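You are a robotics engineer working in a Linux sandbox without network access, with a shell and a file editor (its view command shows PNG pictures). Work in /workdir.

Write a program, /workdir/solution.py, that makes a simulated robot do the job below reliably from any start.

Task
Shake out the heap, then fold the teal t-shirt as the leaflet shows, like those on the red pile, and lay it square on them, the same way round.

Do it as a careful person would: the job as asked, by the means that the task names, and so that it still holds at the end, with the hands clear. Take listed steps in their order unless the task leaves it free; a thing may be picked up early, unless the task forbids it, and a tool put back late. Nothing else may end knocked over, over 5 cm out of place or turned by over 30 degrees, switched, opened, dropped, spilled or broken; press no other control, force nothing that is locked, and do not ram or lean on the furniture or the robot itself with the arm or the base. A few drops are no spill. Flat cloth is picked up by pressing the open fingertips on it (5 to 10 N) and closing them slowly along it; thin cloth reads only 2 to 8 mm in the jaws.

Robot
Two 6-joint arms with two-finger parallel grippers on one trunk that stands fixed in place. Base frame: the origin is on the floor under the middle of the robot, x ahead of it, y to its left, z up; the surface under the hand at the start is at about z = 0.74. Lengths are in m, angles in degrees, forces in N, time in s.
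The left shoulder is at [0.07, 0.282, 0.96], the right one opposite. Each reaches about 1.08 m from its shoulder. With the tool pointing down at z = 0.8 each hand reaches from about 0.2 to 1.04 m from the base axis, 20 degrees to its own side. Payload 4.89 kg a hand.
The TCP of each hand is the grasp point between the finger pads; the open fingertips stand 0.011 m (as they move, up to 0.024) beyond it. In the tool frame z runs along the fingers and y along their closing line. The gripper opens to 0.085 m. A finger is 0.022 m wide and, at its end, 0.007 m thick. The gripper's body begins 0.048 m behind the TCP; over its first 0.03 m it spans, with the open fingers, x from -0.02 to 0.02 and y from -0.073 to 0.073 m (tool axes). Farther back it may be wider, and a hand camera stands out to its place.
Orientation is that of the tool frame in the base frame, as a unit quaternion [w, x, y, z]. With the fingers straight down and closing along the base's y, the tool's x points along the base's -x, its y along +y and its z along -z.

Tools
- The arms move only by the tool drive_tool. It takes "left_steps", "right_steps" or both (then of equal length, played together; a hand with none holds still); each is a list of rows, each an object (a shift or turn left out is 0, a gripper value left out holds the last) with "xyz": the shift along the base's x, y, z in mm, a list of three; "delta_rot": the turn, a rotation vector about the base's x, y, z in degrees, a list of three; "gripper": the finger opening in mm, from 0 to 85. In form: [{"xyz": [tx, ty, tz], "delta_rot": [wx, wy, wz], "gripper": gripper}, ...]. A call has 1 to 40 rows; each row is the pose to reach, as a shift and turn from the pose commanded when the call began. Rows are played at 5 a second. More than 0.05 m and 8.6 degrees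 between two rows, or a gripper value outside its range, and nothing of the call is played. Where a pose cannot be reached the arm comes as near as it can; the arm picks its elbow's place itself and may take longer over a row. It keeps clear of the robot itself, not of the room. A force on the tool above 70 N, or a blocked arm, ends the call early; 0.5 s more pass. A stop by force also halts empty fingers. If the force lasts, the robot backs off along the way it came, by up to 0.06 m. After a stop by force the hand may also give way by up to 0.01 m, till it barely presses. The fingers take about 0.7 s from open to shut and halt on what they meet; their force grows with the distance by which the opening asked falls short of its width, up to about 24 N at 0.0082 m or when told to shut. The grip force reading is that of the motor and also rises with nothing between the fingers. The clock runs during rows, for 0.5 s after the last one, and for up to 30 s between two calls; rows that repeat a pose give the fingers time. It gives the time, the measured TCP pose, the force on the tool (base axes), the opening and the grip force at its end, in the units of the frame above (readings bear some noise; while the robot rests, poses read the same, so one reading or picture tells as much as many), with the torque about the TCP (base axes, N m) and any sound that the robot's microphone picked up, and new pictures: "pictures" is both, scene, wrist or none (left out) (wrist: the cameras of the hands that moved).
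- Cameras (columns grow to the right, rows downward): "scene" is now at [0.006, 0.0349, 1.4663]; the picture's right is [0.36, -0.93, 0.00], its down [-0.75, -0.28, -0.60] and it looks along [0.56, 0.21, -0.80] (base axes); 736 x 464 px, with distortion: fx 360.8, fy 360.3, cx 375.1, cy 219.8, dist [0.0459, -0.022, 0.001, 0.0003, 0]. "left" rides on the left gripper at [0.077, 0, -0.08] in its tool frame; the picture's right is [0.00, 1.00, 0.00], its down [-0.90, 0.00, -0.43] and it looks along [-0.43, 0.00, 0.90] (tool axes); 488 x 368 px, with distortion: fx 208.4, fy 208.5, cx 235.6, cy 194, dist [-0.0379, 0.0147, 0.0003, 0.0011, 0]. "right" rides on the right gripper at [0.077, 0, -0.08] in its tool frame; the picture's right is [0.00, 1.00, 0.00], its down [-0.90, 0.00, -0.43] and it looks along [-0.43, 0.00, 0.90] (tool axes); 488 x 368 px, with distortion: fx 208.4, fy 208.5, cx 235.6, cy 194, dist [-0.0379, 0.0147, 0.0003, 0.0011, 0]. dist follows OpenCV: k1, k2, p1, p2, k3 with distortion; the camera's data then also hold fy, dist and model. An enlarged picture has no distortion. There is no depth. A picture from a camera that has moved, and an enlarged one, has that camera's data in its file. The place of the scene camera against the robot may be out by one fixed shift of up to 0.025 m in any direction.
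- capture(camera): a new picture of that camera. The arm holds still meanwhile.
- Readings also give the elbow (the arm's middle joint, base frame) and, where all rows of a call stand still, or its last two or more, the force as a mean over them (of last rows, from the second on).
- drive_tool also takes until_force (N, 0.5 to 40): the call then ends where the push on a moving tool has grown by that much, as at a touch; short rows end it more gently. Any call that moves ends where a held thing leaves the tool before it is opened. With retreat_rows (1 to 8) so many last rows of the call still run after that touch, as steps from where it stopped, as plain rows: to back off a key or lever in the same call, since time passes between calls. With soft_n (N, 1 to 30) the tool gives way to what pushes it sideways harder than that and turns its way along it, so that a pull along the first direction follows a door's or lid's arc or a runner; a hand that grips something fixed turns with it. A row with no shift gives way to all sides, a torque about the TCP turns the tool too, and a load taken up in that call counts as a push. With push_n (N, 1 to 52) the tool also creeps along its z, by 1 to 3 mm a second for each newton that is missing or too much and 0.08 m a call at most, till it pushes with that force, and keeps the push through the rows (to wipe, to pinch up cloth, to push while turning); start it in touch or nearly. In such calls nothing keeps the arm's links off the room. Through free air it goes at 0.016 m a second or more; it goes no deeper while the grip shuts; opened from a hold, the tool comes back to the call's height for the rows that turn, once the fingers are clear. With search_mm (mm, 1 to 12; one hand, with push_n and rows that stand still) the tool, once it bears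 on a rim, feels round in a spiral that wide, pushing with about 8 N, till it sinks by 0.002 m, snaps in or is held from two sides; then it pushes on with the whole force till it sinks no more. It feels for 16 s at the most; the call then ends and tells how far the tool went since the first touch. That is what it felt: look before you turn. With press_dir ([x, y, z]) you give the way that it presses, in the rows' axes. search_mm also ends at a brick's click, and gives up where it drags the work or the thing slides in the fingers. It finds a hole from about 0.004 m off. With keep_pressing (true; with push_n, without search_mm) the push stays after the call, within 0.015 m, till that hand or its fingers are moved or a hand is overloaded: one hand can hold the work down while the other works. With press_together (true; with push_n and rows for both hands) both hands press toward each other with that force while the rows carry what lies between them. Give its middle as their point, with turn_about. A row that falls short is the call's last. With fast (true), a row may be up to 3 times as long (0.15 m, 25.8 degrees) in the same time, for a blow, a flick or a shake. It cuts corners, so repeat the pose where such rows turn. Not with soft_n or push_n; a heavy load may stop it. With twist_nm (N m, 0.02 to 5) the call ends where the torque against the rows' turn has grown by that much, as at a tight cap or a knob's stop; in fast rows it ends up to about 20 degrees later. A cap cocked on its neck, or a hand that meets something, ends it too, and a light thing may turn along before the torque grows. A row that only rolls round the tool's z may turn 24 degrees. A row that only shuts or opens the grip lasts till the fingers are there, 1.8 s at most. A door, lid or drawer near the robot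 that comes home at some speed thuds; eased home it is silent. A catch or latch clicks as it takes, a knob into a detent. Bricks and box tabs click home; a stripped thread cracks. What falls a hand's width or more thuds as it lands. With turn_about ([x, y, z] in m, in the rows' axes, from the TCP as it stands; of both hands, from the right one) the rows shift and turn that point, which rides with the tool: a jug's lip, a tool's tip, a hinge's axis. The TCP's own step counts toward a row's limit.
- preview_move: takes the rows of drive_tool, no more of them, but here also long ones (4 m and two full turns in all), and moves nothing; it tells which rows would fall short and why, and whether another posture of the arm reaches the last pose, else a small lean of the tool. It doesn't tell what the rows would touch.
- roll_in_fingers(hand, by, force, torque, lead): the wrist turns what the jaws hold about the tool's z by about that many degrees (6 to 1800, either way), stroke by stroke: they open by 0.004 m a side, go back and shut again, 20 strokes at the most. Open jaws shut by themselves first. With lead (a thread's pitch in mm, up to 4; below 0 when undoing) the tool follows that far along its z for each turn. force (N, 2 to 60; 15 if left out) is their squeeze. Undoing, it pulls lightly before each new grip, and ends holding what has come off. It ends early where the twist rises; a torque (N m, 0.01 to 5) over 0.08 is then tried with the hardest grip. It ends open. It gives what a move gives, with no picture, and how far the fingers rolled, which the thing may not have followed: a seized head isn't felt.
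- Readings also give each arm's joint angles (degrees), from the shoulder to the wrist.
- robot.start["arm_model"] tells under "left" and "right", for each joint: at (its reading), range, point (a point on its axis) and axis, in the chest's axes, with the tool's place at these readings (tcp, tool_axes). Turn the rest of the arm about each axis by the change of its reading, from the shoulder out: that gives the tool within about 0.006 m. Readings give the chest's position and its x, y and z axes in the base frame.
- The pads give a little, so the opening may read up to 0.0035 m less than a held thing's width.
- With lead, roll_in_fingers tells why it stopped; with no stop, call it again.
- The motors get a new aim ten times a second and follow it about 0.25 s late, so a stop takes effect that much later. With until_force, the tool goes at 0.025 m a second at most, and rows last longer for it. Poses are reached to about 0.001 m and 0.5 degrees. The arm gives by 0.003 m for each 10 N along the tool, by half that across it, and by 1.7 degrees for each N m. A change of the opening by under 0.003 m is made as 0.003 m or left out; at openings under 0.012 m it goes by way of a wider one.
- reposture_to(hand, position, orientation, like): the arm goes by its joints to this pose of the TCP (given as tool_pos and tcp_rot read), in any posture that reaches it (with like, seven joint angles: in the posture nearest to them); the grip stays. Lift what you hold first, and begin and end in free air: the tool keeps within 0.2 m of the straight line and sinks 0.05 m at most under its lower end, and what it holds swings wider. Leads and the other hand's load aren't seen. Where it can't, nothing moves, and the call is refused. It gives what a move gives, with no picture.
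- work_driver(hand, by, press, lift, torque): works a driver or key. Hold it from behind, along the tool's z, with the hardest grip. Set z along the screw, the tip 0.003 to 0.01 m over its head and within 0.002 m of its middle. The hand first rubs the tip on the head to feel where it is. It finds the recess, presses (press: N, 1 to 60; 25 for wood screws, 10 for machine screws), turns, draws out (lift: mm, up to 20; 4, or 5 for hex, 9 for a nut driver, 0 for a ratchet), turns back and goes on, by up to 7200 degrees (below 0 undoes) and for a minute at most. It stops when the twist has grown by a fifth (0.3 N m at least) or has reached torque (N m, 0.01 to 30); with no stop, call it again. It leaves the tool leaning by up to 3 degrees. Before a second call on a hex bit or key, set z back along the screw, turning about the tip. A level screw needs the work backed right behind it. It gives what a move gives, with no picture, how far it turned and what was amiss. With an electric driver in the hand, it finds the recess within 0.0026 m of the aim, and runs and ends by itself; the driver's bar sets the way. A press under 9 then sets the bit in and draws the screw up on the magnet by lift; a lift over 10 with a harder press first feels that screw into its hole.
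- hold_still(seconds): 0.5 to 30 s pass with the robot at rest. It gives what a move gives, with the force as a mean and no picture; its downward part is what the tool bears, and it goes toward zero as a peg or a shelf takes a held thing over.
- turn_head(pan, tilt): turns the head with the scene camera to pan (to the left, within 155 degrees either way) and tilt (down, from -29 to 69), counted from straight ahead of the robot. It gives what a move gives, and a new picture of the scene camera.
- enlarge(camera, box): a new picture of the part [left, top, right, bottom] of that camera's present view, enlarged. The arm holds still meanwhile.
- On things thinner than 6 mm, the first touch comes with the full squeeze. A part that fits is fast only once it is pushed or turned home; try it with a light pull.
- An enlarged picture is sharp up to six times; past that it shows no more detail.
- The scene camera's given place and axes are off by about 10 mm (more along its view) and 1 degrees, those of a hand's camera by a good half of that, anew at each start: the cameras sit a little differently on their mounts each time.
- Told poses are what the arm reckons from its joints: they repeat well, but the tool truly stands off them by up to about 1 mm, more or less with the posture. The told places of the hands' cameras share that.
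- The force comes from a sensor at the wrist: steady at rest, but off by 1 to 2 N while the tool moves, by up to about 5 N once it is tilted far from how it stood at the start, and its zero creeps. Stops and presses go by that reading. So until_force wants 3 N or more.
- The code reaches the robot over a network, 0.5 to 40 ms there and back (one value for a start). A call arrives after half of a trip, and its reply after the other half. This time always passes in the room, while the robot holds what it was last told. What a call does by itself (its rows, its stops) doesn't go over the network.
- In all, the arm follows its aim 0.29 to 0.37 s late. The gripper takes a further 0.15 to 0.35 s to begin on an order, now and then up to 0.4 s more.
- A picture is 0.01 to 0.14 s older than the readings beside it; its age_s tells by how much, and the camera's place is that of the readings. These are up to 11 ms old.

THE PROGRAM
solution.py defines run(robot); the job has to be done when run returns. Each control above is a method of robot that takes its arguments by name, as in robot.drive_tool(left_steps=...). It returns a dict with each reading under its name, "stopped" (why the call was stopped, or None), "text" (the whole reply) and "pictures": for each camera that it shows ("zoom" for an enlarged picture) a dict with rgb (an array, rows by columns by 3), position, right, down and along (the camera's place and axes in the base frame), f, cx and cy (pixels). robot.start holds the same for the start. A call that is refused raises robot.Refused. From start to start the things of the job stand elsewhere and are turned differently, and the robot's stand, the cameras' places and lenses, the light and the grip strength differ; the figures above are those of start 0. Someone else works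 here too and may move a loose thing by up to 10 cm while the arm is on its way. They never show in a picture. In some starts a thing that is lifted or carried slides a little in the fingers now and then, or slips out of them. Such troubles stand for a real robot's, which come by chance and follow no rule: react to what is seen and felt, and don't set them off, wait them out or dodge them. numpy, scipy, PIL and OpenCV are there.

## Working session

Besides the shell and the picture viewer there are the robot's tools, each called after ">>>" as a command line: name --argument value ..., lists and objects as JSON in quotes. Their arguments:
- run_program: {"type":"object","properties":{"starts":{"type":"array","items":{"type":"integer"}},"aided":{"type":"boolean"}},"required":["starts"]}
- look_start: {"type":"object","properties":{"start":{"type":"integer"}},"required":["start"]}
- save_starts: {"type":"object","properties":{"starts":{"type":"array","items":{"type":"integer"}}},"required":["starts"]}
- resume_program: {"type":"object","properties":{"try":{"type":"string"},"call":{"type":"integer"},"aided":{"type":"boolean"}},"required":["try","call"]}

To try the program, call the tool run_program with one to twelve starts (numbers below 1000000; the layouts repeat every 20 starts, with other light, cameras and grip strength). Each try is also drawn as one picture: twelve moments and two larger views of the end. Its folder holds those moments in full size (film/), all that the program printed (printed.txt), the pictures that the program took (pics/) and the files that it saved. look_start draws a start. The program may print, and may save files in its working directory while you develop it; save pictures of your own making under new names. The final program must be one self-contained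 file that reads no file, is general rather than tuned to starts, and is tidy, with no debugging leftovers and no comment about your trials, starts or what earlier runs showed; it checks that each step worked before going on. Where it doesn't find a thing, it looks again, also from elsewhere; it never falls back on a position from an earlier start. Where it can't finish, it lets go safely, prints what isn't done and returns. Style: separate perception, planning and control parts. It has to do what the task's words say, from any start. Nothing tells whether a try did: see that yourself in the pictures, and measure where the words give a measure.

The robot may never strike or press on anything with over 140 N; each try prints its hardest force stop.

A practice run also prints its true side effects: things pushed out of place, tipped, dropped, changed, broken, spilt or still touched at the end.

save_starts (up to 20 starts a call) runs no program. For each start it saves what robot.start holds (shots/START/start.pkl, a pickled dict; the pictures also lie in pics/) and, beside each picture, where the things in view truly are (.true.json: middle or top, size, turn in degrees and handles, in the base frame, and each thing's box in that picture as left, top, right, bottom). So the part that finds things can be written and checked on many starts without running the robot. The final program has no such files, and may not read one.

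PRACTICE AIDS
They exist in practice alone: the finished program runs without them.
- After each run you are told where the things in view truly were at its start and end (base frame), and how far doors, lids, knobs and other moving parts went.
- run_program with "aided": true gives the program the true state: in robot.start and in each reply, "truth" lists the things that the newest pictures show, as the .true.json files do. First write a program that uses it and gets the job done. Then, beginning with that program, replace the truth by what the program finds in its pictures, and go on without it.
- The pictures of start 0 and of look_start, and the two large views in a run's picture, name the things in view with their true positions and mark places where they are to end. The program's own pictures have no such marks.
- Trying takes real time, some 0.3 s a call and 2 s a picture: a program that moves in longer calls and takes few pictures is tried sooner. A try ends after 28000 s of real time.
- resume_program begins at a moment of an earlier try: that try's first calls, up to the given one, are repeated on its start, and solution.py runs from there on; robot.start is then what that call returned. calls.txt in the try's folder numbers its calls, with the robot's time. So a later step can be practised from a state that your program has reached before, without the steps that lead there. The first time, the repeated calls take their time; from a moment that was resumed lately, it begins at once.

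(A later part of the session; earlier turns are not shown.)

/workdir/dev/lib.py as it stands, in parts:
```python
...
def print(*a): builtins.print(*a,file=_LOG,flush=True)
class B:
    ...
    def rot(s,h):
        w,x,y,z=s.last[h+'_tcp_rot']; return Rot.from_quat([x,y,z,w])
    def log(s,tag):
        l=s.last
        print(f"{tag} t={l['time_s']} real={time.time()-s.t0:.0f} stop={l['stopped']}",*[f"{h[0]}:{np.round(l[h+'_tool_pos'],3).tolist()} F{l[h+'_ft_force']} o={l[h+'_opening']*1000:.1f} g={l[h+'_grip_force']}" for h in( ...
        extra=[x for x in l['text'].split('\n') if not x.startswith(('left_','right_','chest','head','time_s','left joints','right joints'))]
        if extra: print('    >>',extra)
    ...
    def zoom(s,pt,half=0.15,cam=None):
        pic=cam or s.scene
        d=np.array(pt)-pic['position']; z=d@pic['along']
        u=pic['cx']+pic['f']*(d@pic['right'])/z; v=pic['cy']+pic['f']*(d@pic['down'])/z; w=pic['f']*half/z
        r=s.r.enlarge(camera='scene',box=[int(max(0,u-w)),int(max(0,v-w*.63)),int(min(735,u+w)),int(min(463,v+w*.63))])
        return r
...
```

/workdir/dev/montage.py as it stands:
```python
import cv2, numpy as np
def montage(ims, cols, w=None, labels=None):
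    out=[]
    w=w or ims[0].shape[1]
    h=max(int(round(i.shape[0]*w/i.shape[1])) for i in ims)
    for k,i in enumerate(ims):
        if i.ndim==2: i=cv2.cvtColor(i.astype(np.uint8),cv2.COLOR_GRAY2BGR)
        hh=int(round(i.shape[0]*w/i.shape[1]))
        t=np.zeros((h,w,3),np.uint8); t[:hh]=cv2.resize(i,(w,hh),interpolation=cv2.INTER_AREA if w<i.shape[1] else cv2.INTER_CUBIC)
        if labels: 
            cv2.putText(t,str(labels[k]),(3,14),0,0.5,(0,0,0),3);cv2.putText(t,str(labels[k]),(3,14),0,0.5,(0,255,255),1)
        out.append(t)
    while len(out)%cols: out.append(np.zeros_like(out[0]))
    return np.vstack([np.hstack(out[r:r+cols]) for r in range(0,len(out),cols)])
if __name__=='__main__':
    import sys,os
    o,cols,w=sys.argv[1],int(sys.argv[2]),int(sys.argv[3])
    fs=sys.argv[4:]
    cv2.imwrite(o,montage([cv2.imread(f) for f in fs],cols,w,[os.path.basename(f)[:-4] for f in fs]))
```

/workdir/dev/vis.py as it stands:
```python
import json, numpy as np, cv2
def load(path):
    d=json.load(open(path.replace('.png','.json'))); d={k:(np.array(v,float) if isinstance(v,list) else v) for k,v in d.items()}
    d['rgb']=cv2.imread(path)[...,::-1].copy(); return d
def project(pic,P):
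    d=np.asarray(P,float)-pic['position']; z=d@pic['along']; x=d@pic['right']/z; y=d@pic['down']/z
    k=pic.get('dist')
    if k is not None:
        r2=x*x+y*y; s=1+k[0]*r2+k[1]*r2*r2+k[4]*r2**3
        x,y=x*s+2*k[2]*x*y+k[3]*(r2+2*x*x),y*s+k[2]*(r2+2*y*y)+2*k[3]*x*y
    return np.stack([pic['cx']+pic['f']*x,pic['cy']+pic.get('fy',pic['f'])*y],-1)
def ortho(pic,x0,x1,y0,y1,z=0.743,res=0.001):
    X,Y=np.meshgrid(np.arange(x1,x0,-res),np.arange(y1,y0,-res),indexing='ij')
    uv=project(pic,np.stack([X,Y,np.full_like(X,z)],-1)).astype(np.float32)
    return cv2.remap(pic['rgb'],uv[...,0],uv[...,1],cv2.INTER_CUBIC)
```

>>> run_program --starts '[1,3,5,6,8,10,12,13,14,16,17,19]' --aided true

```text
start 1: the program ran to its end; ended at 31 s after 24 calls; force stops 0; side effects: none; picture: runs/005_start1/film.png
truly, at the start (base frame, m): teal t-shirt middle [0.553, -0.088, 0.742], its own corners (two of the hem, then the upper outer ends) [[0.322, -0.255, 0.742], [0.321, 0.078, 0.742], [0.667, 0.165, 0.743], [0.669, -0.34, 0.743]], the middle of its top edge [0.756, -0.087, 0.742], 100% lying open; folded red t-shirt middle [0.461, -0.497, 0.771], turned -103.0 degrees; folded red t-shirt middle [0.471, -0.498, 0.75], turned -106.0 degrees; t-shirt leaflet middle [0.868, -0.471, 0.873], turned -83.0 degrees
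truly, at the end (base frame, m): teal t-shirt middle [0.549, -0.115, 0.744], its own corners (two of the hem, then the upper outer ends) [[0.316, -0.245, 0.742], [0.327, -0.04, 0.759], [0.654, -0.144, 0.761], [0.662, -0.332, 0.742]], the middle of its top edge [0.749, -0.099, 0.742], 78% lying open; folded red t-shirt middle [0.461, -0.497, 0.771], turned -103.0 degrees; folded red t-shirt middle [0.471, -0.498, 0.75], turned -106.0 degrees; t-shirt leaflet middle [0.868, -0.471, 0.873], turned -83.0 degrees

start 3: the program ran to its end; ended at 27 s after 24 calls; force stops 0; side effects: none; picture: runs/005_start3/film.png
truly, at the start (base frame, m): teal t-shirt middle [0.46, 0.047, 0.742], its own corners (two of the hem, then the upper outer ends) [[0.23, -0.121, 0.742], [0.227, 0.212, 0.742], [0.573, 0.3, 0.743], [0.577, -0.205, 0.743]], the middle of its top edge [0.663, 0.048, 0.742], 100% lying open; t-shirt leaflet middle [0.771, -0.389, 0.873], turned -95.0 degrees; folded red t-shirt middle [0.354, -0.37, 0.771], turned -94.0 degrees; folded red t-shirt middle [0.364, -0.371, 0.75], turned -96.0 degrees
truly, at the end (base frame, m): teal t-shirt middle [0.454, 0.028, 0.744], its own corners (two of the hem, then the upper outer ends) [[0.222, -0.107, 0.742], [0.229, 0.094, 0.758], [0.562, 0.004, 0.755], [0.568, -0.197, 0.742]], the middle of its top edge [0.656, 0.056, 0.742], 81% lying open; folded red t-shirt middle [0.354, -0.37, 0.771], turned -94.0 degrees; folded red t-shirt middle [0.364, -0.371, 0.75], turned -96.0 degrees; t-shirt leaflet middle [0.771, -0.389, 0.873], turned -95.0 degrees

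start 5: the program ran to its end; ended at 27 s after 24 calls; force stops 0; side effects: none; picture: runs/005_start5/film.png
truly, at the start (base frame, m): teal t-shirt middle [0.455, 0.058, 0.742], its own corners (two of the hem, then the upper outer ends) [[0.22, -0.104, 0.742], [0.227, 0.229, 0.742], [0.575, 0.308, 0.743], [0.565, -0.197, 0.743]], the middle of its top edge [0.658, 0.054, 0.742], 100% lying open; t-shirt leaflet middle [0.766, -0.338, 0.873], turned -95.0 degrees; folded red t-shirt middle [0.46, -0.363, 0.771], turned -87.0 degrees; folded red t-shirt middle [0.471, -0.357, 0.75], turned -90.0 degrees
truly, at the end (base frame, m): teal t-shirt middle [0.45, 0.038, 0.744], its own corners (two of the hem, then the upper outer ends) [[0.216, -0.092, 0.742], [0.227, 0.113, 0.758], [0.554, 0.009, 0.755], [0.561, -0.187, 0.743]], the middle of its top edge [0.652, 0.062, 0.742], 80% lying open; folded red t-shirt middle [0.46, -0.363, 0.771], turned -87.0 degrees; folded red t-shirt middle [0.471, -0.357, 0.75], turned -90.0 degrees; t-shirt leaflet middle [0.766, -0.338, 0.873], turned -95.0 degrees

start 6: the program ran to its end; ended at 29 s after 24 calls; force stops 0; side effects: none; picture: runs/005_start6/film.png
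truly, at the start (base frame, m): teal t-shirt middle [0.458, -0.068, 0.742], its own corners (two of the hem, then the upper outer ends) [[0.225, -0.232, 0.742], [0.229, 0.101, 0.742], [0.576, 0.183, 0.743], [0.57, -0.322, 0.743]], the middle of its top edge [0.661, -0.071, 0.742], 100% lying open; t-shirt leaflet middle [0.783, -0.426, 0.873], turned -85.0 degrees; folded red t-shirt middle [0.396, -0.538, 0.771], turned -84.0 degrees; folded red t-shirt middle [0.408, -0.529, 0.75], turned -87.0 degrees
truly, at the end (base frame, m): teal t-shirt middle [0.454, -0.081, 0.744], its own corners (two of the hem, then the upper outer ends) [[0.22, -0.214, 0.742], [0.229, -0.007, 0.759], [0.574, -0.067, 0.765], [0.566, -0.307, 0.743]], the middle of its top edge [0.655, -0.055, 0.742], 80% lying open; folded red t-shirt middle [0.396, -0.538, 0.771], turned -84.0 degrees; folded red t-shirt middle [0.408, -0.529, 0.75], turned -87.0 degrees; t-shirt leaflet middle [0.783, -0.426, 0.873], turned -85.0 degrees

start 8: the program ran to its end; ended at 31 s after 24 calls; force stops 0; side effects: none; picture: runs/005_start8/film.png
truly, at the start (base frame, m): teal t-shirt middle [0.434, 0.023, 0.742], its own corners (two of the hem, then the upper outer ends) [[0.204, -0.145, 0.742], [0.201, 0.188, 0.742], [0.547, 0.276, 0.743], [0.551, -0.229, 0.743]], the middle of its top edge [0.637, 0.024, 0.742], 100% lying open; t-shirt leaflet middle [0.78, -0.375, 0.873], turned -87.0 degrees; folded red t-shirt middle [0.363, -0.369, 0.771], turned -91.0 degrees; folded red t-shirt middle [0.373, -0.367, 0.75], turned -94.0 degrees
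truly, at the end (base frame, m): teal t-shirt middle [0.43, 0.002, 0.744], its own corners (two of the hem, then the upper outer ends) [[0.2, -0.136, 0.742], [0.208, 0.099, 0.76], [0.532, -0.014, 0.763], [0.547, -0.221, 0.742]], the middle of its top edge [0.632, 0.032, 0.742], 82% lying open; folded red t-shirt middle [0.363, -0.369, 0.771], turned -91.0 degrees; folded red t-shirt middle [0.373, -0.367, 0.75], turned -94.0 degrees; t-shirt leaflet middle [0.78, -0.375, 0.873], turned -87.0 degrees

start 10: the program ran to its end; ended at 31 s after 24 calls; force stops 0; side effects: none; picture: runs/005_start10/film.png
truly, at the start (base frame, m): teal t-shirt middle [0.459, 0.037, 0.742], its own corners (two of the hem, then the upper outer ends) [[0.228, -0.13, 0.742], [0.227, 0.203, 0.742], [0.573, 0.29, 0.743], [0.575, -0.215, 0.743]], the middle of its top edge [0.662, 0.038, 0.742], 100% lying open; t-shirt leaflet middle [0.768, -0.398, 0.873], turned -89.0 degrees; folded red t-shirt middle [0.364, -0.341, 0.771], turned -95.0 degrees; folded red t-shirt middle [0.374, -0.343, 0.75], turned -98.0 degrees
truly, at the end (base frame, m): teal t-shirt middle [0.456, 0.019, 0.744], its own corners (two of the hem, then the upper outer ends) [[0.225, -0.117, 0.742], [0.229, 0.088, 0.759], [0.562, -0.008, 0.754], [0.572, -0.204, 0.743]], the middle of its top edge [0.658, 0.049, 0.742], 80% lying open; folded red t-shirt middle [0.364, -0.341, 0.771], turned -95.0 degrees; folded red t-shirt middle [0.374, -0.343, 0.75], turned -98.0 degrees; t-shirt leaflet middle [0.768, -0.398, 0.873], turned -89.0 degrees

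start 12: the program ran to its end; ended at 31 s after 24 calls; force stops 0; side effects: none; picture: runs/005_start12/film.png
truly, at the start (base frame, m): teal t-shirt middle [0.455, 0.024, 0.742], its own corners (two of the hem, then the upper outer ends) [[0.225, -0.144, 0.742], [0.222, 0.189, 0.742], [0.568, 0.277, 0.743], [0.572, -0.228, 0.743]], the middle of its top edge [0.658, 0.025, 0.742], 100% lying open; t-shirt leaflet middle [0.771, -0.385, 0.873], turned -85.0 degrees; folded red t-shirt middle [0.448, -0.404, 0.771], turned -91.0 degrees; folded red t-shirt middle [0.458, -0.402, 0.75], turned -93.0 degrees
truly, at the end (base frame, m): teal t-shirt middle [0.454, 0.007, 0.744], its own corners (two of the hem, then the upper outer ends) [[0.224, -0.131, 0.742], [0.226, 0.074, 0.759], [0.565, 0.023, 0.761], [0.571, -0.214, 0.742]], the middle of its top edge [0.656, 0.04, 0.742], 81% lying open; folded red t-shirt middle [0.448, -0.404, 0.771], turned -91.0 degrees; folded red t-shirt middle [0.458, -0.402, 0.75], turned -93.0 degrees; t-shirt leaflet middle [0.771, -0.385, 0.873], turned -85.0 degrees

start 13: the program ran to its end; ended at 27 s after 24 calls; force stops 0; side effects: none; picture: runs/005_start13/film.png
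truly, at the start (base frame, m): teal t-shirt middle [0.461, 0.057, 0.742], its own corners (two of the hem, then the upper outer ends) [[0.23, -0.111, 0.742], [0.229, 0.222, 0.742], [0.575, 0.31, 0.743], [0.577, -0.195, 0.743]], the middle of its top edge [0.664, 0.058, 0.742], 100% lying open; t-shirt leaflet middle [0.797, -0.307, 0.873], turned -89.0 degrees; folded red t-shirt middle [0.389, -0.342, 0.771], turned -70.0 degrees; folded red t-shirt middle [0.397, -0.333, 0.75], turned -73.0 degrees
truly, at the end (base frame, m): teal t-shirt middle [0.457, 0.037, 0.744], its own corners (two of the hem, then the upper outer ends) [[0.226, -0.098, 0.742], [0.231, 0.105, 0.759], [0.563, 0.01, 0.754], [0.574, -0.184, 0.743]], the middle of its top edge [0.659, 0.067, 0.742], 80% lying open; folded red t-shirt middle [0.389, -0.342, 0.771], turned -70.0 degrees; folded red t-shirt middle [0.397, -0.333, 0.75], turned -73.0 degrees; t-shirt leaflet middle [0.797, -0.307, 0.873], turned -89.0 degrees

start 14: the program ran to its end; ended at 37 s after 24 calls; force stops 0; side effects: none; picture: runs/005_start14/film.png
truly, at the start (base frame, m): teal t-shirt middle [0.557, 0.06, 0.742], its own corners (two of the hem, then the upper outer ends) [[0.322, -0.102, 0.742], [0.329, 0.231, 0.742], [0.677, 0.31, 0.743], [0.667, -0.195, 0.743]], the middle of its top edge [0.76, 0.056, 0.742], 100% lying open; folded red t-shirt middle [0.538, -0.348, 0.771], turned -73.0 degrees; folded red t-shirt middle [0.547, -0.337, 0.75], turned -75.0 degrees; t-shirt leaflet middle [0.837, -0.371, 0.873], turned -90.0 degrees
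truly, at the end (base frame, m): teal t-shirt middle [0.552, 0.04, 0.744], its own corners (two of the hem, then the upper outer ends) [[0.316, -0.089, 0.742], [0.328, 0.111, 0.759], [0.659, 0.016, 0.753], [0.66, -0.187, 0.742]], the middle of its top edge [0.754, 0.063, 0.742], 81% lying open; folded red t-shirt middle [0.538, -0.348, 0.771], turned -73.0 degrees; folded red t-shirt middle [0.547, -0.337, 0.75], turned -75.0 degrees; t-shirt leaflet middle [0.837, -0.371, 0.873], turned -90.0 degrees

start 16: the program ran to its end; ended at 34 s after 24 calls; force stops 0; side effects: none; picture: runs/005_start16/film.png
truly, at the start (base frame, m): teal t-shirt middle [0.462, 0.057, 0.742], its own corners (two of the hem, then the upper outer ends) [[0.229, -0.107, 0.742], [0.232, 0.226, 0.742], [0.58, 0.308, 0.743], [0.574, -0.197, 0.743]], the middle of its top edge [0.665, 0.055, 0.742], 100% lying open; t-shirt leaflet middle [0.757, -0.397, 0.873], turned -94.0 degrees; folded red t-shirt middle [0.453, -0.395, 0.771], turned -65.0 degrees; folded red t-shirt middle [0.46, -0.389, 0.75], turned -68.0 degrees
truly, at the end (base frame, m): teal t-shirt middle [0.461, 0.016, 0.745], its own corners (two of the hem, then the upper outer ends) [[0.221, -0.091, 0.742], [0.241, 0.11, 0.759], [0.584, 0.02, 0.759], [0.56, -0.201, 0.742]], the middle of its top edge [0.66, 0.022, 0.742], 74% lying open; folded red t-shirt middle [0.453, -0.395, 0.771], turned -65.0 degrees; folded red t-shirt middle [0.46, -0.389, 0.75], turned -68.0 degrees; t-shirt leaflet middle [0.757, -0.397, 0.873], turned -94.0 degrees

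start 17: the program ran to its end; ended at 29 s after 24 calls; force stops 0; side effects: none; picture: runs/005_start17/film.png
truly, at the start (base frame, m): teal t-shirt middle [0.494, 0.066, 0.742], its own corners (two of the hem, then the upper outer ends) [[0.263, -0.101, 0.742], [0.262, 0.232, 0.742], [0.608, 0.319, 0.743], [0.61, -0.186, 0.743]], the middle of its top edge [0.697, 0.067, 0.742], 100% lying open; folded red t-shirt middle [0.56, -0.374, 0.771], turned -60.0 degrees; folded red t-shirt middle [0.566, -0.369, 0.75], turned -63.0 degrees; t-shirt leaflet middle [0.84, -0.349, 0.873], turned -92.0 degrees
truly, at the end (base frame, m): teal t-shirt middle [0.49, 0.051, 0.744], its own corners (two of the hem, then the upper outer ends) [[0.26, -0.088, 0.742], [0.261, 0.131, 0.758], [0.582, 0.033, 0.769], [0.608, -0.172, 0.742]], the middle of its top edge [0.692, 0.082, 0.742], 81% lying open; folded red t-shirt middle [0.56, -0.374, 0.771], turned -60.0 degrees; folded red t-shirt middle [0.566, -0.369, 0.75], turned -63.0 degrees; t-shirt leaflet middle [0.84, -0.349, 0.873], turned -92.0 degrees

start 19: the program ran to its end; ended at 31 s after 24 calls; force stops 0; side effects: none; picture: runs/005_start19/film.png
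truly, at the start (base frame, m): teal t-shirt middle [0.497, -0.014, 0.742], its own corners (two of the hem, then the upper outer ends) [[0.257, -0.168, 0.742], [0.275, 0.165, 0.742], [0.625, 0.232, 0.743], [0.598, -0.272, 0.743]], the middle of its top edge [0.7, -0.025, 0.742], 100% lying open; t-shirt leaflet middle [0.812, -0.453, 0.873], turned -88.0 degrees; folded red t-shirt middle [0.401, -0.394, 0.771], turned -94.0 degrees; folded red t-shirt middle [0.411, -0.395, 0.75], turned -97.0 degrees
truly, at the end (base frame, m): teal t-shirt middle [0.491, -0.033, 0.744], its own corners (two of the hem, then the upper outer ends) [[0.252, -0.155, 0.742], [0.271, 0.048, 0.759], [0.596, -0.065, 0.752], [0.593, -0.263, 0.743]], the middle of its top edge [0.695, -0.016, 0.742], 81% lying open; folded red t-shirt middle [0.401, -0.394, 0.771], turned -94.0 degrees; folded red t-shirt middle [0.411, -0.395, 0.75], turned -97.0 degrees; t-shirt leaflet middle [0.812, -0.453, 0.873], turned -88.0 degrees
```

```bash
cd /workdir; cat > dev/s3.py <<'E'
import sys,glob,re,ast,numpy as np,cv2
sys.path.insert(0,'dev'); from vis import *; from montage import montage
ims=[];lab=[]
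for d in sorted(glob.glob(f'runs/{sys.argv[1]}_*'),key=lambda x:int(x.split('start')[1])):
    L=open(d+'/log.txt').read().split('\n')
    V=[l for l in L if l.startswith("{'w")][0]; t=ast.literal_eval([l for l in L if l.startswith("{'name")][-1])
    o=[re.findall(r'o=\S+ g=\S+',l) for l in L if l.startswith(('pinch','fold'))]
    print(d[14:],V.replace("'",""),o,t['top_z'],[l.split()[1:3] for l in L if l.startswith('release')],[l[:90] for l in L if '>>' in l])
    p=load(sorted(glob.glob(d+'/pics/*zoom.png'))[-1]); c=t['centre']
    ims.append(ortho(p,c[0]-.27,c[0]+.27,c[1]-.13,c[1]+.19)[...,::-1]); lab.append(d[14:])
cv2.imwrite('v/a.png',montage(ims,6,300,lab))
E
python3 dev/s3.py 005
```

```text
1 {w: 30, rim: 6, sl: 0.5, F: 7, seq: mid, tilt: 40, yawf: 1, op: 20, rise: 0.008} [['o=5.2 g=3.6', 'o=5.2 g=4.0'], ['o=3.2 g=31.3', 'o=3.6 g=30.7']] 0.765 [['t=28.8', 'real=383']] []
3 {w: 30, rim: 6, sl: 0.5, F: 7, seq: fast, tilt: 40, yawf: 1, op: 20, rise: 0.008} [['o=3.1 g=35.8', 'o=3.6 g=36.1'], ['o=3.1 g=35.5', 'o=3.6 g=35.8']] 0.759 [['t=24.5', 'real=261']] []
5 {w: 30, rim: 6, sl: 0.5, F: 7, seq: slow, tilt: 40, yawf: 1, op: 20, rise: 0.008} [['o=3.2 g=33.5', 'o=3.2 g=41.0'], ['o=3.2 g=33.4', 'o=3.2 g=40.4']] 0.758 [['t=24.8', 'real=287']] []
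6 {w: 40, rim: 6, sl: 0.5, F: 7, seq: mid, tilt: 40, yawf: 1, op: 20, rise: 0.008} [['o=4.0 g=9.0', 'o=4.3 g=8.9'], ['o=3.6 g=7.5', 'o=4.3 g=8.5']] 0.771 [['t=27.2', 'real=342']] []
8 {w: 22, rim: 6, sl: 0.5, F: 7, seq: mid, tilt: 40, yawf: 1, op: 20, rise: 0.008} [['o=2.0 g=39.2', 'o=1.6 g=6.5'], ['o=1.6 g=40.1', 'o=1.2 g=4.8']] 0.772 [['t=29.2', 'real=318']] []
10 {w: 30, rim: 6, sl: 0.8, F: 7, seq: mid, tilt: 40, yawf: 1, op: 20, rise: 0.008} [['o=4.2 g=20.6', 'o=4.6 g=7.3'], ['o=3.4 g=21.7', 'o=4.2 g=7.0']] 0.759 [['t=28.5', 'real=422']] []
12 {w: 30, rim: 6, sl: y, F: 7, seq: mid, tilt: 40, yawf: 1, op: 20, rise: 0.008} [['o=2.7 g=42.1', 'o=4.9 g=4.6'], ['o=2.4 g=41.9', 'o=4.9 g=4.3']] 0.763 [['t=29.0', 'real=395']] []
13 {w: 30, rim: 6, sl: 0.8, F: 10, seq: mid, tilt: 55, yawf: 1, op: 20, rise: 0.008} [['o=3.5 g=39.4', 'o=3.5 g=38.9'], ['o=3.2 g=38.5', 'o=3.5 g=38.7']] 0.759 [['t=24.7', 'real=350']] []
14 {w: 30, rim: 6, sl: 0.5, F: 4, seq: mid, tilt: 40, yawf: 1, op: 20, rise: 0.008} [['o=2.8 g=42.8', 'o=5.2 g=4.5'], ['o=2.8 g=42.6', 'o=3.2 g=43.1']] 0.759 [['t=35.0', 'real=429']] []
16 {w: 30, rim: 6, sl: top, F: 7, seq: mid, tilt: 40, yawf: 0, op: 20, rise: 0.008} [['o=3.4 g=25.7', 'o=3.4 g=25.4'], ['o=3.0 g=25.6', 'o=3.4 g=26.0']] 0.767 [['t=31.1', 'real=430']] []
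17 {w: 36, rim: 0, sl: 0.5, F: 7, seq: mid, tilt: 40, yawf: 1, op: 20, rise: 0.008} [['o=3.3 g=30.6', 'o=3.6 g=31.5'], ['o=3.3 g=31.1', 'o=3.3 g=31.2']] 0.772 [['t=27.4', 'real=338']] []
19 {w: 30, rim: 6, sl: 0.5, F: 7, seq: mid, tilt: 15, yawf: 1, op: 30, rise: 0.008} [['o=5.7 g=2.7', 'o=4.8 g=5.0'], ['o=3.6 g=27.2', 'o=4.8 g=5.3']] 0.76 [['t=28.9', 'real=395']] []
```

View /workdir/v/a.png

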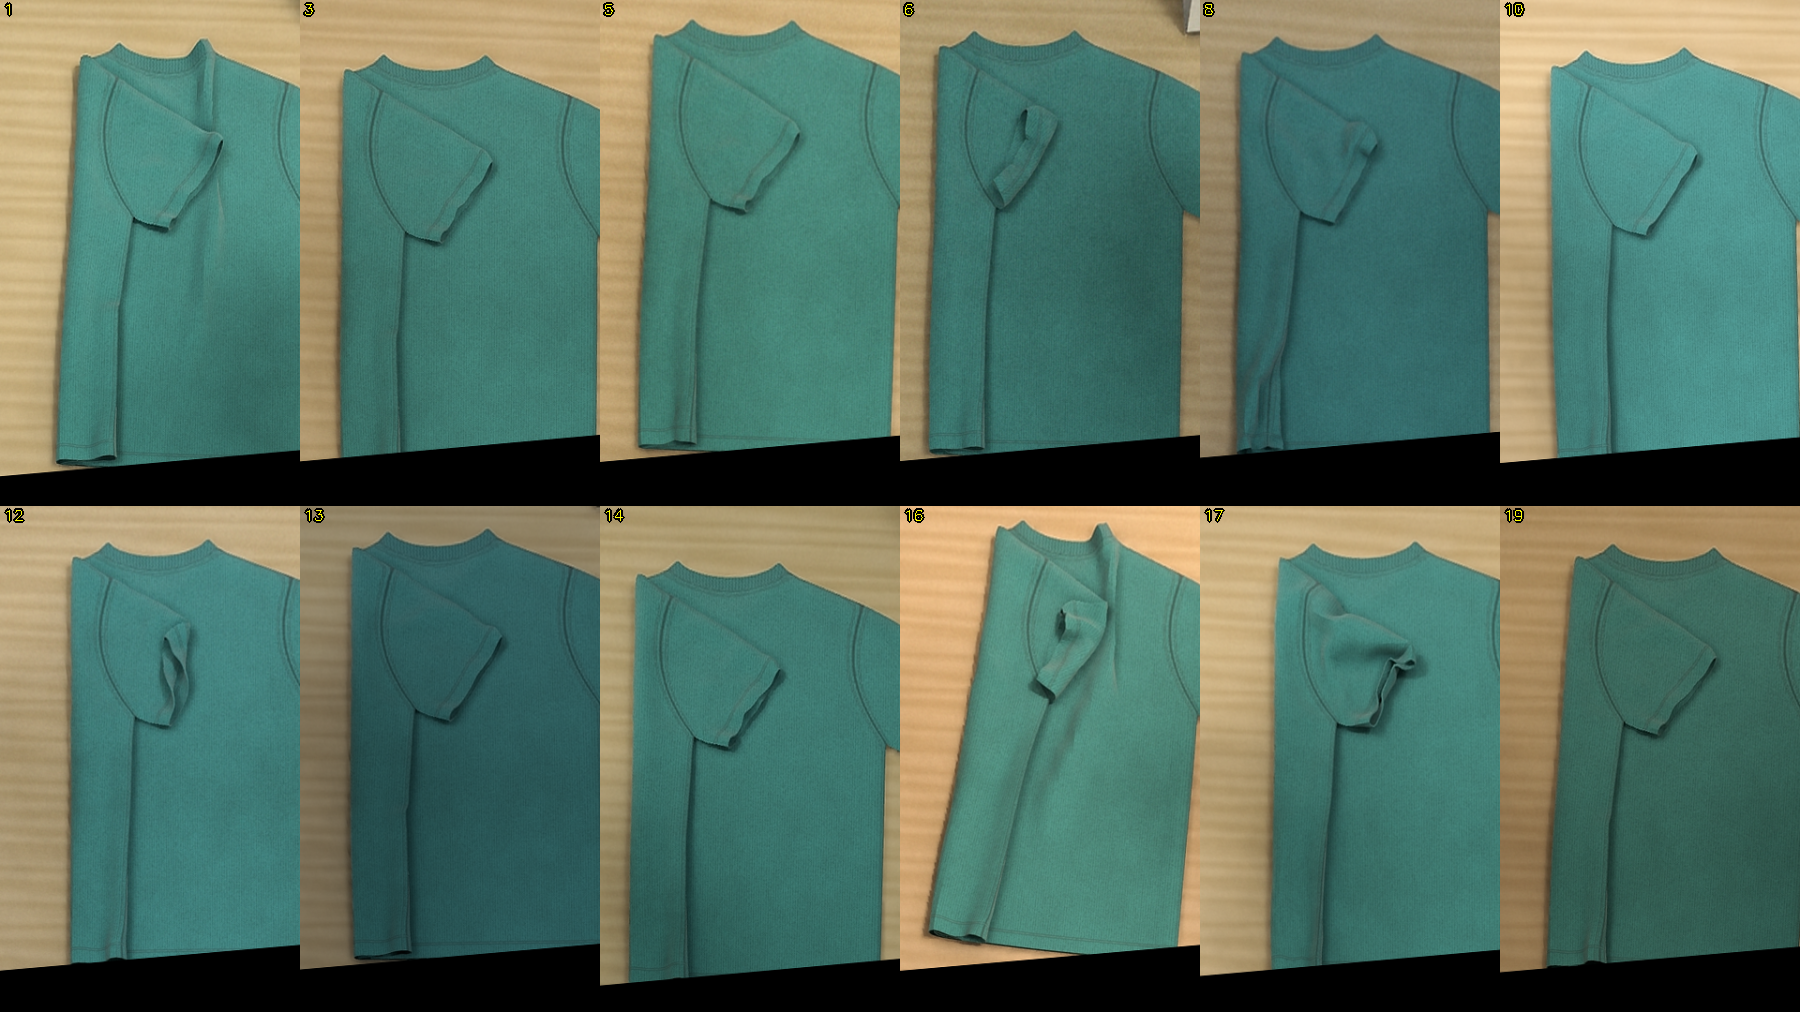

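```bash
cd /workdir; cat > dev/c1.py <<'E'
import sys,pickle; sys.path.insert(0,'dev')
from vis import *; from montage import montage
from scipy.spatial.transform import Rotation as Rot
def pads(r,h,tip):
    w,x,y,z=r[h+'_tcp_rot']; R=Rot.from_quat([x,y,z,w]); o=r[h+'_opening']/2
    return [np.array(r[h+'_tool_pos'])+R.apply([[a,s*(o+b),tip-c] for a in(-.011,.011) for b in(0,.007) for c in(0,.025)]) for s in(-1,1)]
if __name__=='__main__':
    D=pickle.load(open('runs/005_start3/cal.pkl','rb')); ims=[]
    print([k for k in D[0][1]])
    for h,r in [D[i] for i in(0,2,3,4,7,9)]:
        p=list(r['pictures'].values())[0]; im=np.ascontiguousarray(p['rgb'][...,::-1]); im=(255*(im/255.)**0.7).astype(np.uint8)
        for B in pads(r,h,0.024 if r[h+'_opening']<0.01 else 0.011):
            cv2.polylines(im,[cv2.convexHull(project(p,B).astype(np.int32))],True,(0,0,255))
        ims.append(im); print(im.shape,p['f'])
    cv2.imwrite('v/a.png',montage(ims,3,520))
E
python3 dev/c1.py
```

```text
['stopped', 'text', '8.56 times; it has an f, cx and cy of its own', 'truth', 'pictures']Traceback (most recent call last):
  File "/workdir/dev/c1.py", line 12, in <module>
    for B in pads(r,h,0.024 if r[h+'_opening']<0.01 else 0.011):
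                               ~^^^^^^^^^^^^^^
KeyError: 'left_opening'
```

View /workdir/v/a.png

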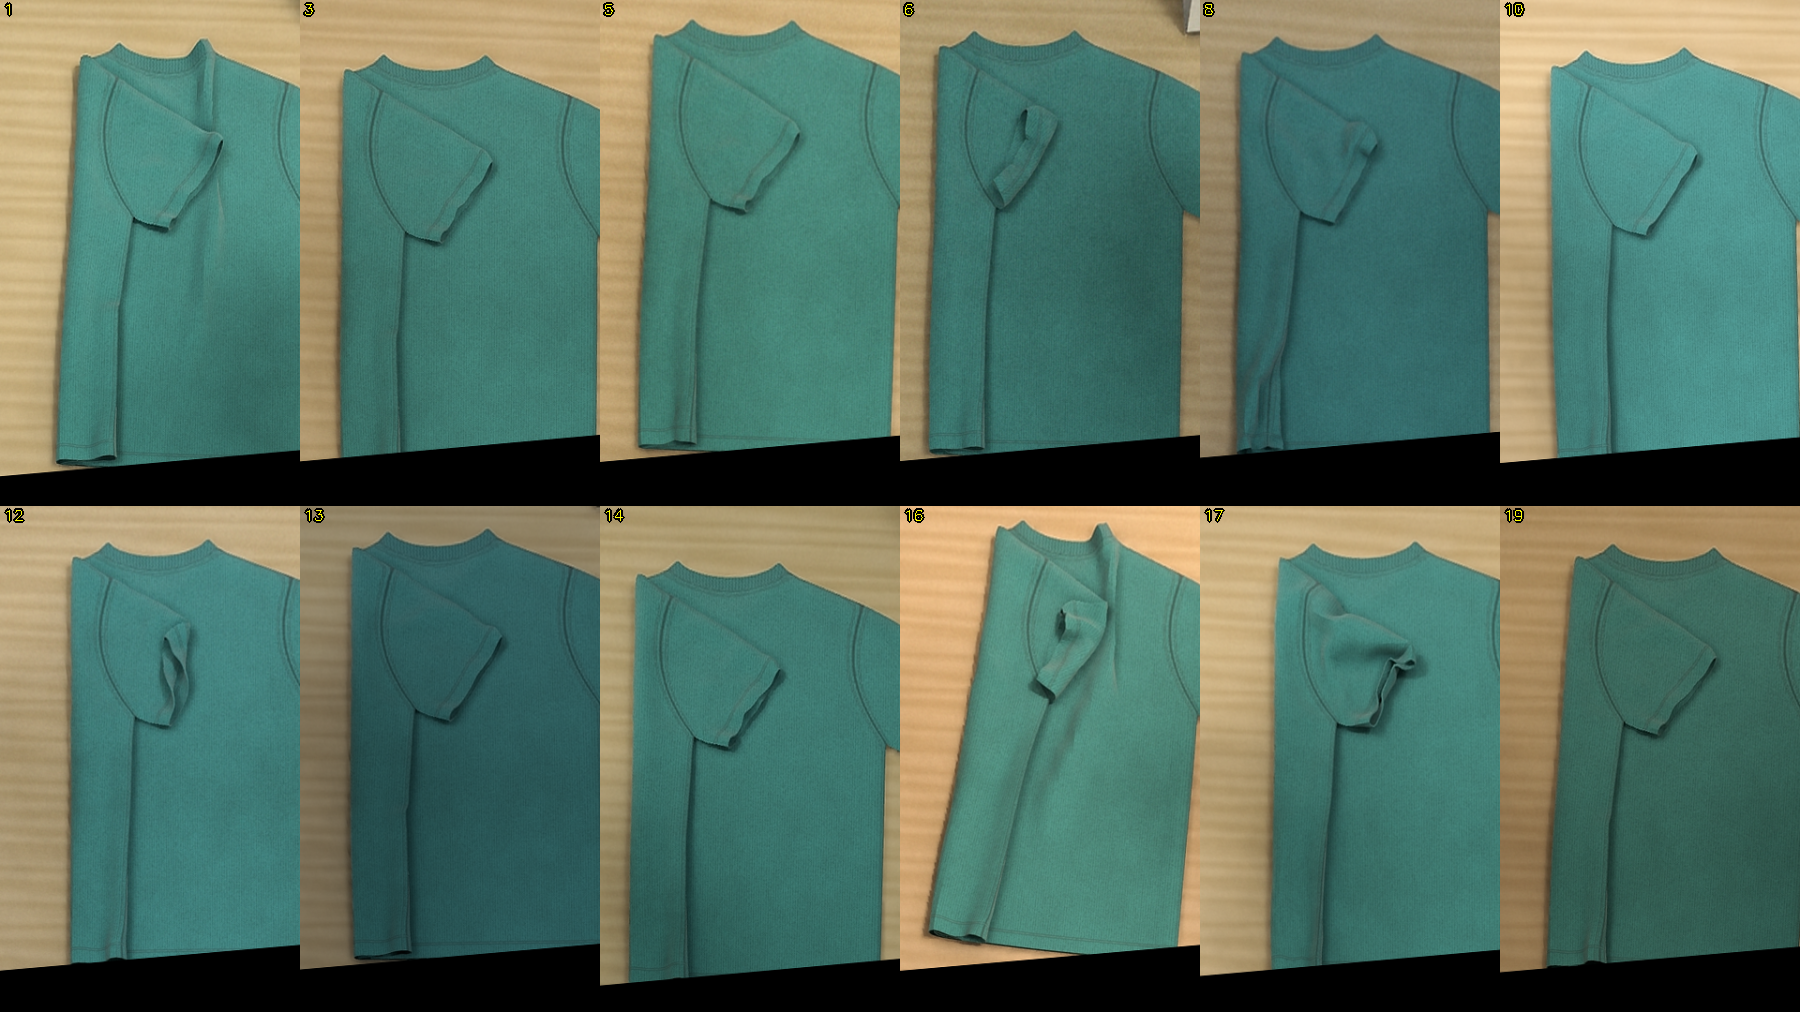

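```bash
cd /workdir; rm v/a.png; cat > dev/c1.py <<'E'
import sys,pickle,re,ast; sys.path.insert(0,'dev')
from vis import *; from montage import montage
from scipy.spatial.transform import Rotation as Rot
DOWN = Rot.from_quat([0,1,0,0])
def data(s):
    D=pickle.load(open(f'runs/005_start{s}/cal.pkl','rb')); L=[l for l in open(f'runs/005_start{s}/log.txt') if l.startswith('cal')]
    out=[]
    for i,(h,r) in enumerate(D[:10]):
        l=L[min(i//2,3)]; p=np.array(ast.literal_eval(re.search(h[0]+r':(\[.*?\])',l).group(1)))
        yaw=0 if i>=6 else (-90 if h=='left' else 90)
        out.append((h,list(r['pictures'].values())[0],p,Rot.from_euler('z',yaw,degrees=True)*DOWN,0.0 if i<6 else 0.085))
    return out,D[10][1]
def pads(p,R,op,tip):
    return [p+R.apply([[a,s*(op/2+b),tip-c] for a in(-.011,.011) for b in(0,.007) for c in(0,.025)]) for s in(-1,1)]
if __name__=='__main__':
    D,_=data(3); ims=[]
    for h,p,pos,R,op in [D[i] for i in(0,2,3,4,7,9)]:
        im=np.ascontiguousarray(p['rgb'][...,::-1]); im=(255*(im/255.)**0.7).astype(np.uint8)
        for B in pads(pos,R,op,0.024 if op<0.01 else 0.011):
            cv2.polylines(im,[cv2.convexHull(project(p,B).astype(np.int32))],True,(0,0,255))
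        ims.append(im); print(im.shape,p['f'])
    cv2.imwrite('v/a.png',montage(ims,3,480))
E
python3 dev/c1.py
```

```text
(461, 736, 3) 2623.0
(461, 736, 3) 2050.7
(461, 736, 3) 1969.7
(461, 736, 3) 2665.6
(372, 488, 3) 310.3
(372, 488, 3) 310.3
```

View /workdir/v/a.png

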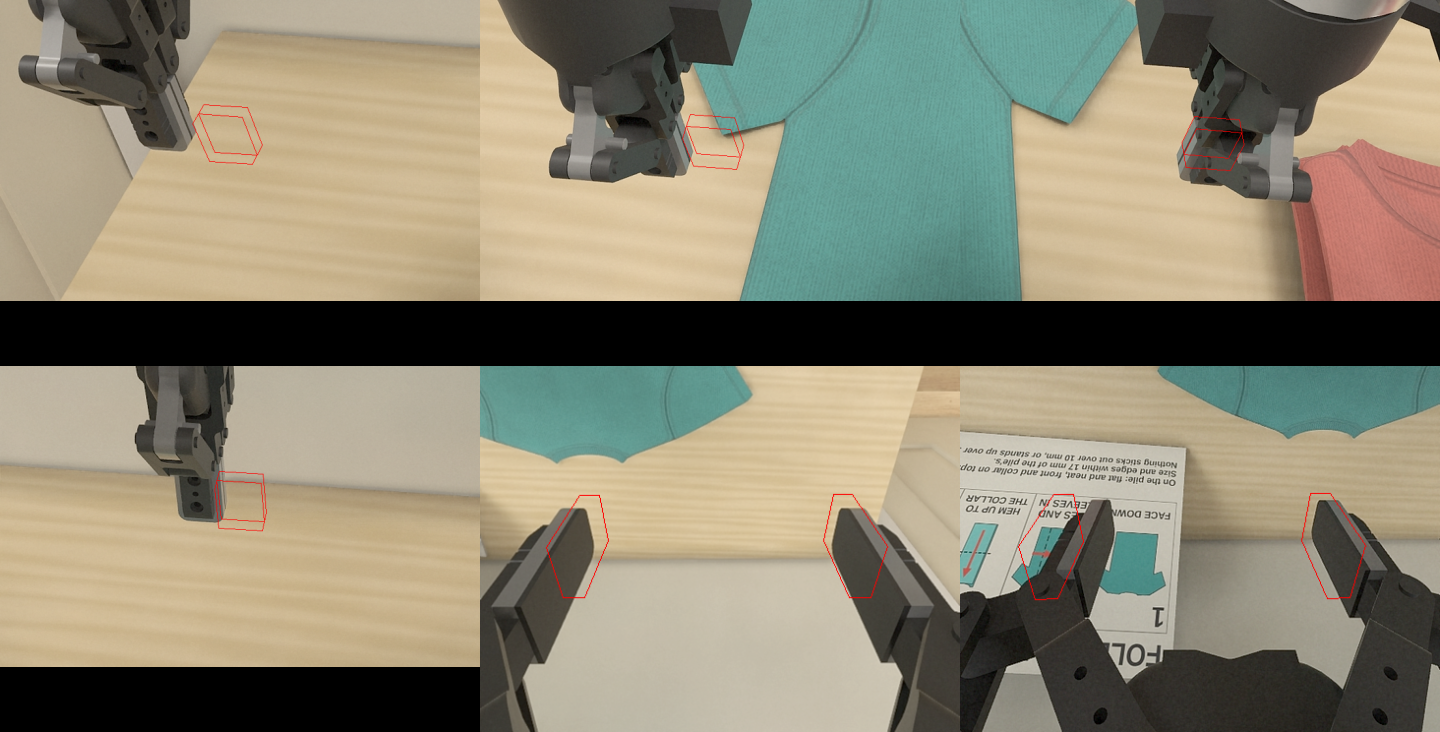

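```bash
cd /workdir; mkdir -p src; cat > src/a_head.py <<'E'
"""Shake out a teal t-shirt, fold it as the leaflet shows and lay it on the red pile."""
import math
from dataclasses import dataclass, replace

import cv2
import numpy as np
from scipy import ndimage, optimize, spatial
from scipy.spatial.transform import Rotation

HANDS = ("left", "right")
TABLE_Z = 0.74
TIP = 0.024  # from the TCP to the ends of nearly shut fingers
UP = np.array([0.0, 0.0, 1.0])


class Trouble(Exception):
    """A step cannot be finished; the text says what is not done."""


# ---------------------------------------------------------------- geometry

def unit(v):
    v = np.asarray(v, float)
    return v / np.linalg.norm(v)


def azimuth(v):
    return math.degrees(math.atan2(v[1], v[0]))


def heading(angle):
    return np.array([math.cos(math.radians(angle)), math.sin(math.radians(angle))])


def left_of(v):
    return np.array([-v[1], v[0]])


def wrap(angle, centre=0.0, period=360.0):
    return (angle - centre + period / 2) % period - period / 2 + centre


def at_height(xy, z):
    return np.array([xy[0], xy[1], z], float)


def attitude(yaw=0.0, lean=0.0, toward=0.0):
    """Fingers down, turned by yaw, then the wrist leant by `lean` toward an azimuth."""
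    tilt = Rotation.from_rotvec(math.radians(lean) * at_height(left_of(heading(toward)), 0))
    return tilt * Rotation.from_euler("z", yaw, degrees=True) * Rotation.from_quat([0, 1, 0, 0])


@dataclass(frozen=True)
class Frame:
    """A place and a heading on the table; u runs along the heading and v to its left."""
    origin: np.ndarray
    angle: float

    def turn(self, uv):
        u = heading(self.angle)
        return np.asarray(uv, float) @ np.array([u, left_of(u)])

    def world(self, uv):
        return self.origin + self.turn(uv)

    def local(self, xy):
        u = heading(self.angle)
        return (np.asarray(xy, float)[..., :2] - self.origin) @ np.array([u, left_of(u)]).T


@dataclass(frozen=True)
class Pose:
    """Where the fingertips are and how the tool stands; `grip` is an opening in mm or None."""
    tip: np.ndarray
    rot: Rotation
    grip: float = None

    @property
    def tcp(self):
        return self.tip - self.rot.apply([0, 0, TIP])

    def moved(self, shift, grip=None):
        return Pose(self.tip + np.asarray(shift, float), self.rot, grip)

E
cat > src/b_camera.py <<'E'

# ---------------------------------------------------------------- perception: cameras

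class View:
    """One picture with its camera, set right by a mount error (shift and rotation vector)."""

    def __init__(self, picture, error=np.zeros(6)):
        self.picture = picture
        self.rgb = picture["rgb"]
        self.position = np.asarray(picture["position"], float) + error[:3]
        axes = np.array([picture[key] for key in ("right", "down", "along")], float)
        self.axes = Rotation.from_rotvec(error[3:]).apply(axes)
        self.focal = np.array([picture["f"], picture.get("fy", picture["f"])], float)
        self.centre = np.array([picture["cx"], picture["cy"]], float)
        self.dist = np.asarray(picture.get("dist", np.zeros(5)), float)

    def project(self, points):
        d = (np.asarray(points, float) - self.position) @ self.axes.T
        depth = np.maximum(d[..., 2], 1e-3)
        x, y = np.clip(d[..., 0] / depth, -1.6, 1.6), np.clip(d[..., 1] / depth, -1.6, 1.6)
        k1, k2, p1, p2, k3 = self.dist
        r2 = x * x + y * y
        gain = 1 + r2 * (k1 + r2 * (k2 + r2 * k3))
        bent = np.stack([x * gain + 2 * p1 * x * y + p2 * (r2 + 2 * x * x),
                         y * gain + p1 * (r2 + 2 * y * y) + 2 * p2 * x * y], -1)
        return self.centre + self.focal * bent

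    def rays(self, pixels):
        flat = ((np.asarray(pixels, float) - self.centre) / self.focal).reshape(-1, 1, 2)
        flat = cv2.undistortPoints(flat, np.eye(3), self.dist)[:, 0]
        return np.c_[flat, np.ones(len(flat))] @ self.axes

    def on_plane(self, pixels, z):
        rays = self.rays(pixels)
        return (self.position + rays * ((z - self.position[2]) / rays[:, 2:]))[:, :2]

    def box_around(self, points):
        pixels = self.project(points)
        size = np.array(self.rgb.shape[1::-1]) - 1
        low = np.clip(pixels.min(0), 0, size - 24)
        high = np.clip(pixels.max(0), low + 24, size)
        return [int(v) for v in (*low, *high)]


def fingertip_corners(pose):
    """The corners of the end of two shut fingers."""
    return pose.tip + pose.rot.apply([[x, y, z] for x in (-0.011, 0.011)
                                      for y in (-0.0065, 0.0065) for z in (-0.008, 0)])


def tip_marks(pixels, along):
    """How far an outline reaches along a direction, and its middle across it."""
    across = pixels @ left_of(along)
    return np.array([(pixels @ along).max(), (across.min() + across.max()) / 2])


def find_fingertip(view, pose):
    """The direction of the shut black fingers in a picture and their tip's marks, or None."""
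    tip, back = view.project([pose.tip, pose.tip - pose.rot.apply([0, 0, 0.01])])
    along, per_cm = unit(tip - back), np.linalg.norm(tip - back)
    rgb = cv2.GaussianBlur(view.rgb, (0, 0), 1.0).astype(float)
    bright, chroma = rgb.max(2), np.ptp(rgb, axis=2)
    dark = (bright < 0.58 * np.percentile(bright, 70)) & (chroma < 0.32 * bright + 6)
    dark = ndimage.binary_opening(ndimage.binary_closing(dark, iterations=2), iterations=2)
    labels, count = ndimage.label(dark)
    if not count:
        return None
    pixels = np.argwhere(labels == 1 + np.argmax(np.bincount(labels.ravel())[1:]))[:, ::-1].astype(float)
    pixels = pixels[np.linalg.norm(pixels - tip, axis=1) < 7 * per_cm]
    if len(pixels) < per_cm ** 2:
        return None
    depth = (pixels @ along).max() - pixels @ along
    end = pixels[depth < np.ptp(view.project(fingertip_corners(pose)) @ along)]
    width = np.ptp(end @ left_of(along))
    expected = np.ptp(view.project(fingertip_corners(pose)) @ left_of(along))
    return (along, tip_marks(end, along)) if 0.7 < width / expected < 1.35 else None


def fit_mount_error(sightings):
    """The camera error that explains (picture, pose, direction, marks) of fingertips."""
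    def residuals(error):
        out = [error[:3] / 0.02, error[3:] / math.radians(1.0)]
        for picture, pose, along, marks in sightings:
            view = View(picture, error)
            per_mm = view.focal[0] * 0.001 / np.linalg.norm(pose.tip - view.position)
            out.append((tip_marks(view.project(fingertip_corners(pose)), along) - marks) / per_mm)
        return np.concatenate(out)

    error = optimize.least_squares(residuals, np.zeros(6), x_scale=0.01).x
    error = optimize.least_squares(residuals, error, x_scale=0.01, loss="cauchy", f_scale=2.0).x
    return error, np.median(np.abs(residuals(error)[6:]))

E
cat > dev/c2.py <<'E'
import sys; sys.path.insert(0,'dev')
exec(open('src/a_head.py').read()+open('src/b_camera.py').read())
from c1 import data
from montage import montage
for s in [1,3,5,6,8,10,12,13,14,16,17,19]:
    D,r=data(s); S=[]; ok=[]
    for i,(h,p,pos,R,op) in enumerate(D[:6]):
        if i in(2,3): continue
        pose=Pose(pos+R.apply([0,0,TIP]),R); f=find_fingertip(View(p),pose); ok.append(f is not None)
        if f: S.append((p,pose,*f))
    e,res=fit_mount_error(S)
    v=View(r['pictures']['zoom'],e); t=r['truth'][0] if r['truth'][0]['name'].startswith('teal') else [x for x in r['truth'] if x['name'].startswith('teal')][0]
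    hsv=cv2.cvtColor(v.rgb,cv2.COLOR_RGB2HSV); m=((hsv[...,0]>60)&(hsv[...,0]<105)&(hsv[...,1]>60)).astype(np.uint8)
    c=v.on_plane(max(cv2.findContours(m,0,1)[0],key=len)[:,0],0.743)
    T=np.array(t['own_corners'])[:,:2]; u=unit(T[2]+T[3]-T[0]-T[1]); F=Frame((T[0]+T[1])/2,azimuth(u)); q=F.local(c)
    hem=np.median(q[(abs(q[:,1])<0.15)&(q[:,0]<0.05),0]); sl=[np.median(q[(q[:,1]*k>0.1)&(q[:,0]>a)&(q[:,0]<a+.08),1]) for a in(0.02,0.14) for k in(1,-1)]
    print(s,ok,(e*1000).round(0),round(res,2),'hem',round(hem*1000,1),'sides',(np.array(sl)*1000).round(1),'neck',round(1000*q[abs(q[:,1])<0.01,0].max(),1),'tips',(1000*q[:,1].max()).round(1),(1000*q[:,1].min()).round(1))
E
python3 dev/c2.py
```

```text
1 [True, True, True, True] [  7.   7. -29.   2.  -8. -10.] 0.11 hem 0.4 sides [ 166.7 -163.4  165.7 -163.9] neck 428.9 tips 256.1 -257.0
3 [True, False, True, False] [ 21.  -5. -22. -18.  -1.  -1.] 0.13 hem -0.7 sides [ 163.3 -169.4  163.5 -168.3] neck 430.3 tips 256.8 -259.8
5 [True, True, True, True] [ -4. -87. -53.  57. -21.  61.] 0.82 hem 10.3 sides [ 142.5 -179.6  150.4 -173.1] neck 436.7 tips 256.5 -251.4
6 [True, True, True, False] [ -6. -16. -14. -11.   3. -15.] 0.12 hem 0.9 sides [ 166.4 -162.7  165.3 -163.5] neck 430.7 tips 255.9 -256.7
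8 [True, True, True, False] [-12. -17.  -7.  -4.  -3.  -7.] 0.21 hem 2.0 sides [ 161.4 -165.8  162.4 -165. ] neck 433.7 tips 256.4 -255.8
10 [True, True, True, True] [ -3.   5.   1.  -7.  -1. -22.] 0.5 hem 2.4 sides [ 163.9 -164.7  164.3 -164.1] neck 432.3 tips 257.4 -255.8
12 [True, False, True, True] [-14.   7.  -4.  10.   1.  -8.] 0.22 hem -4.2 sides [ 167.6 -164.   166.1 -165.2] neck 429.9 tips 256.9 -260.0
13 [True, True, True, True] [-14.   5. -17.  -3.  -1. -19.] 0.46 hem 0.8 sides [ 166.3 -163.6  166.1 -163.6] neck 432.5 tips 258.7 -256.1
14 [True, True, True, False] [ 19. -18. -25.  -5. -10.  -6.] 0.24 hem 2.2 sides [ 164.5 -164.6  165.5 -163.6] neck 433.1 tips 259.5 -253.8
16 [True, True, True, True] [ -7.   2. -13.  -7.  16.  -0.] 0.79 hem 1.8 sides [ 165.9 -163.1  164.6 -162.9] neck 426.7 tips 255.1 -255.0
17 [True, True, True, True] [ 18.  23. -20.  -4.  11.  -2.] 0.38 hem 1.5 sides [ 165.6 -163.7  165.2 -163.6] neck 430.1 tips 257.6 -255.8
19 [False, True, True, True] [  8.  -7. -16.  15.   3.  -5.] 0.12 hem -0.3 sides [ 167.5 -162.4  166.4 -162.9] neck 428.6 tips 257.6 -255.4
```

```bash
cd /workdir; rm v/a.png; python3 - <<'E'
import sys,glob; sys.path.insert(0,'dev')
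from vis import *; from montage import montage
ims=[];lab=[]
for s in (1,6,8,14,16,19):
    p=load(glob.glob(f'runs/005_start{s}/pics/001_scene.png')[0]); ims.append(ortho(p,0.1,1.1,-0.95,0.85,0.74,0.004)[...,::-1]); lab.append(s)
for s in (0,2,7,9,11,15):
    p=load(f'shots/{s}/pics/000_scene.png'); ims.append(ortho(p,0.1,1.1,-0.95,0.85,0.74,0.004)[...,::-1]); lab.append(s)
ims=[np.ascontiguousarray(i) for i in ims]
for i in ims:
    for y in np.arange(-0.8,0.81,0.2): cv2.line(i,(int((0.85-y)/.004),0),(int((0.85-y)/.004),250 if abs(y)<.01 else 8),(255,0,0))
    for x in np.arange(0.2,1.1,0.2): cv2.line(i,(0,int((1.1-x)/.004)),(12,int((1.1-x)/.004)),(255,0,0))
cv2.imwrite('v/a.png',montage(ims,3,450,lab))
E
```

```text
(no output)
```

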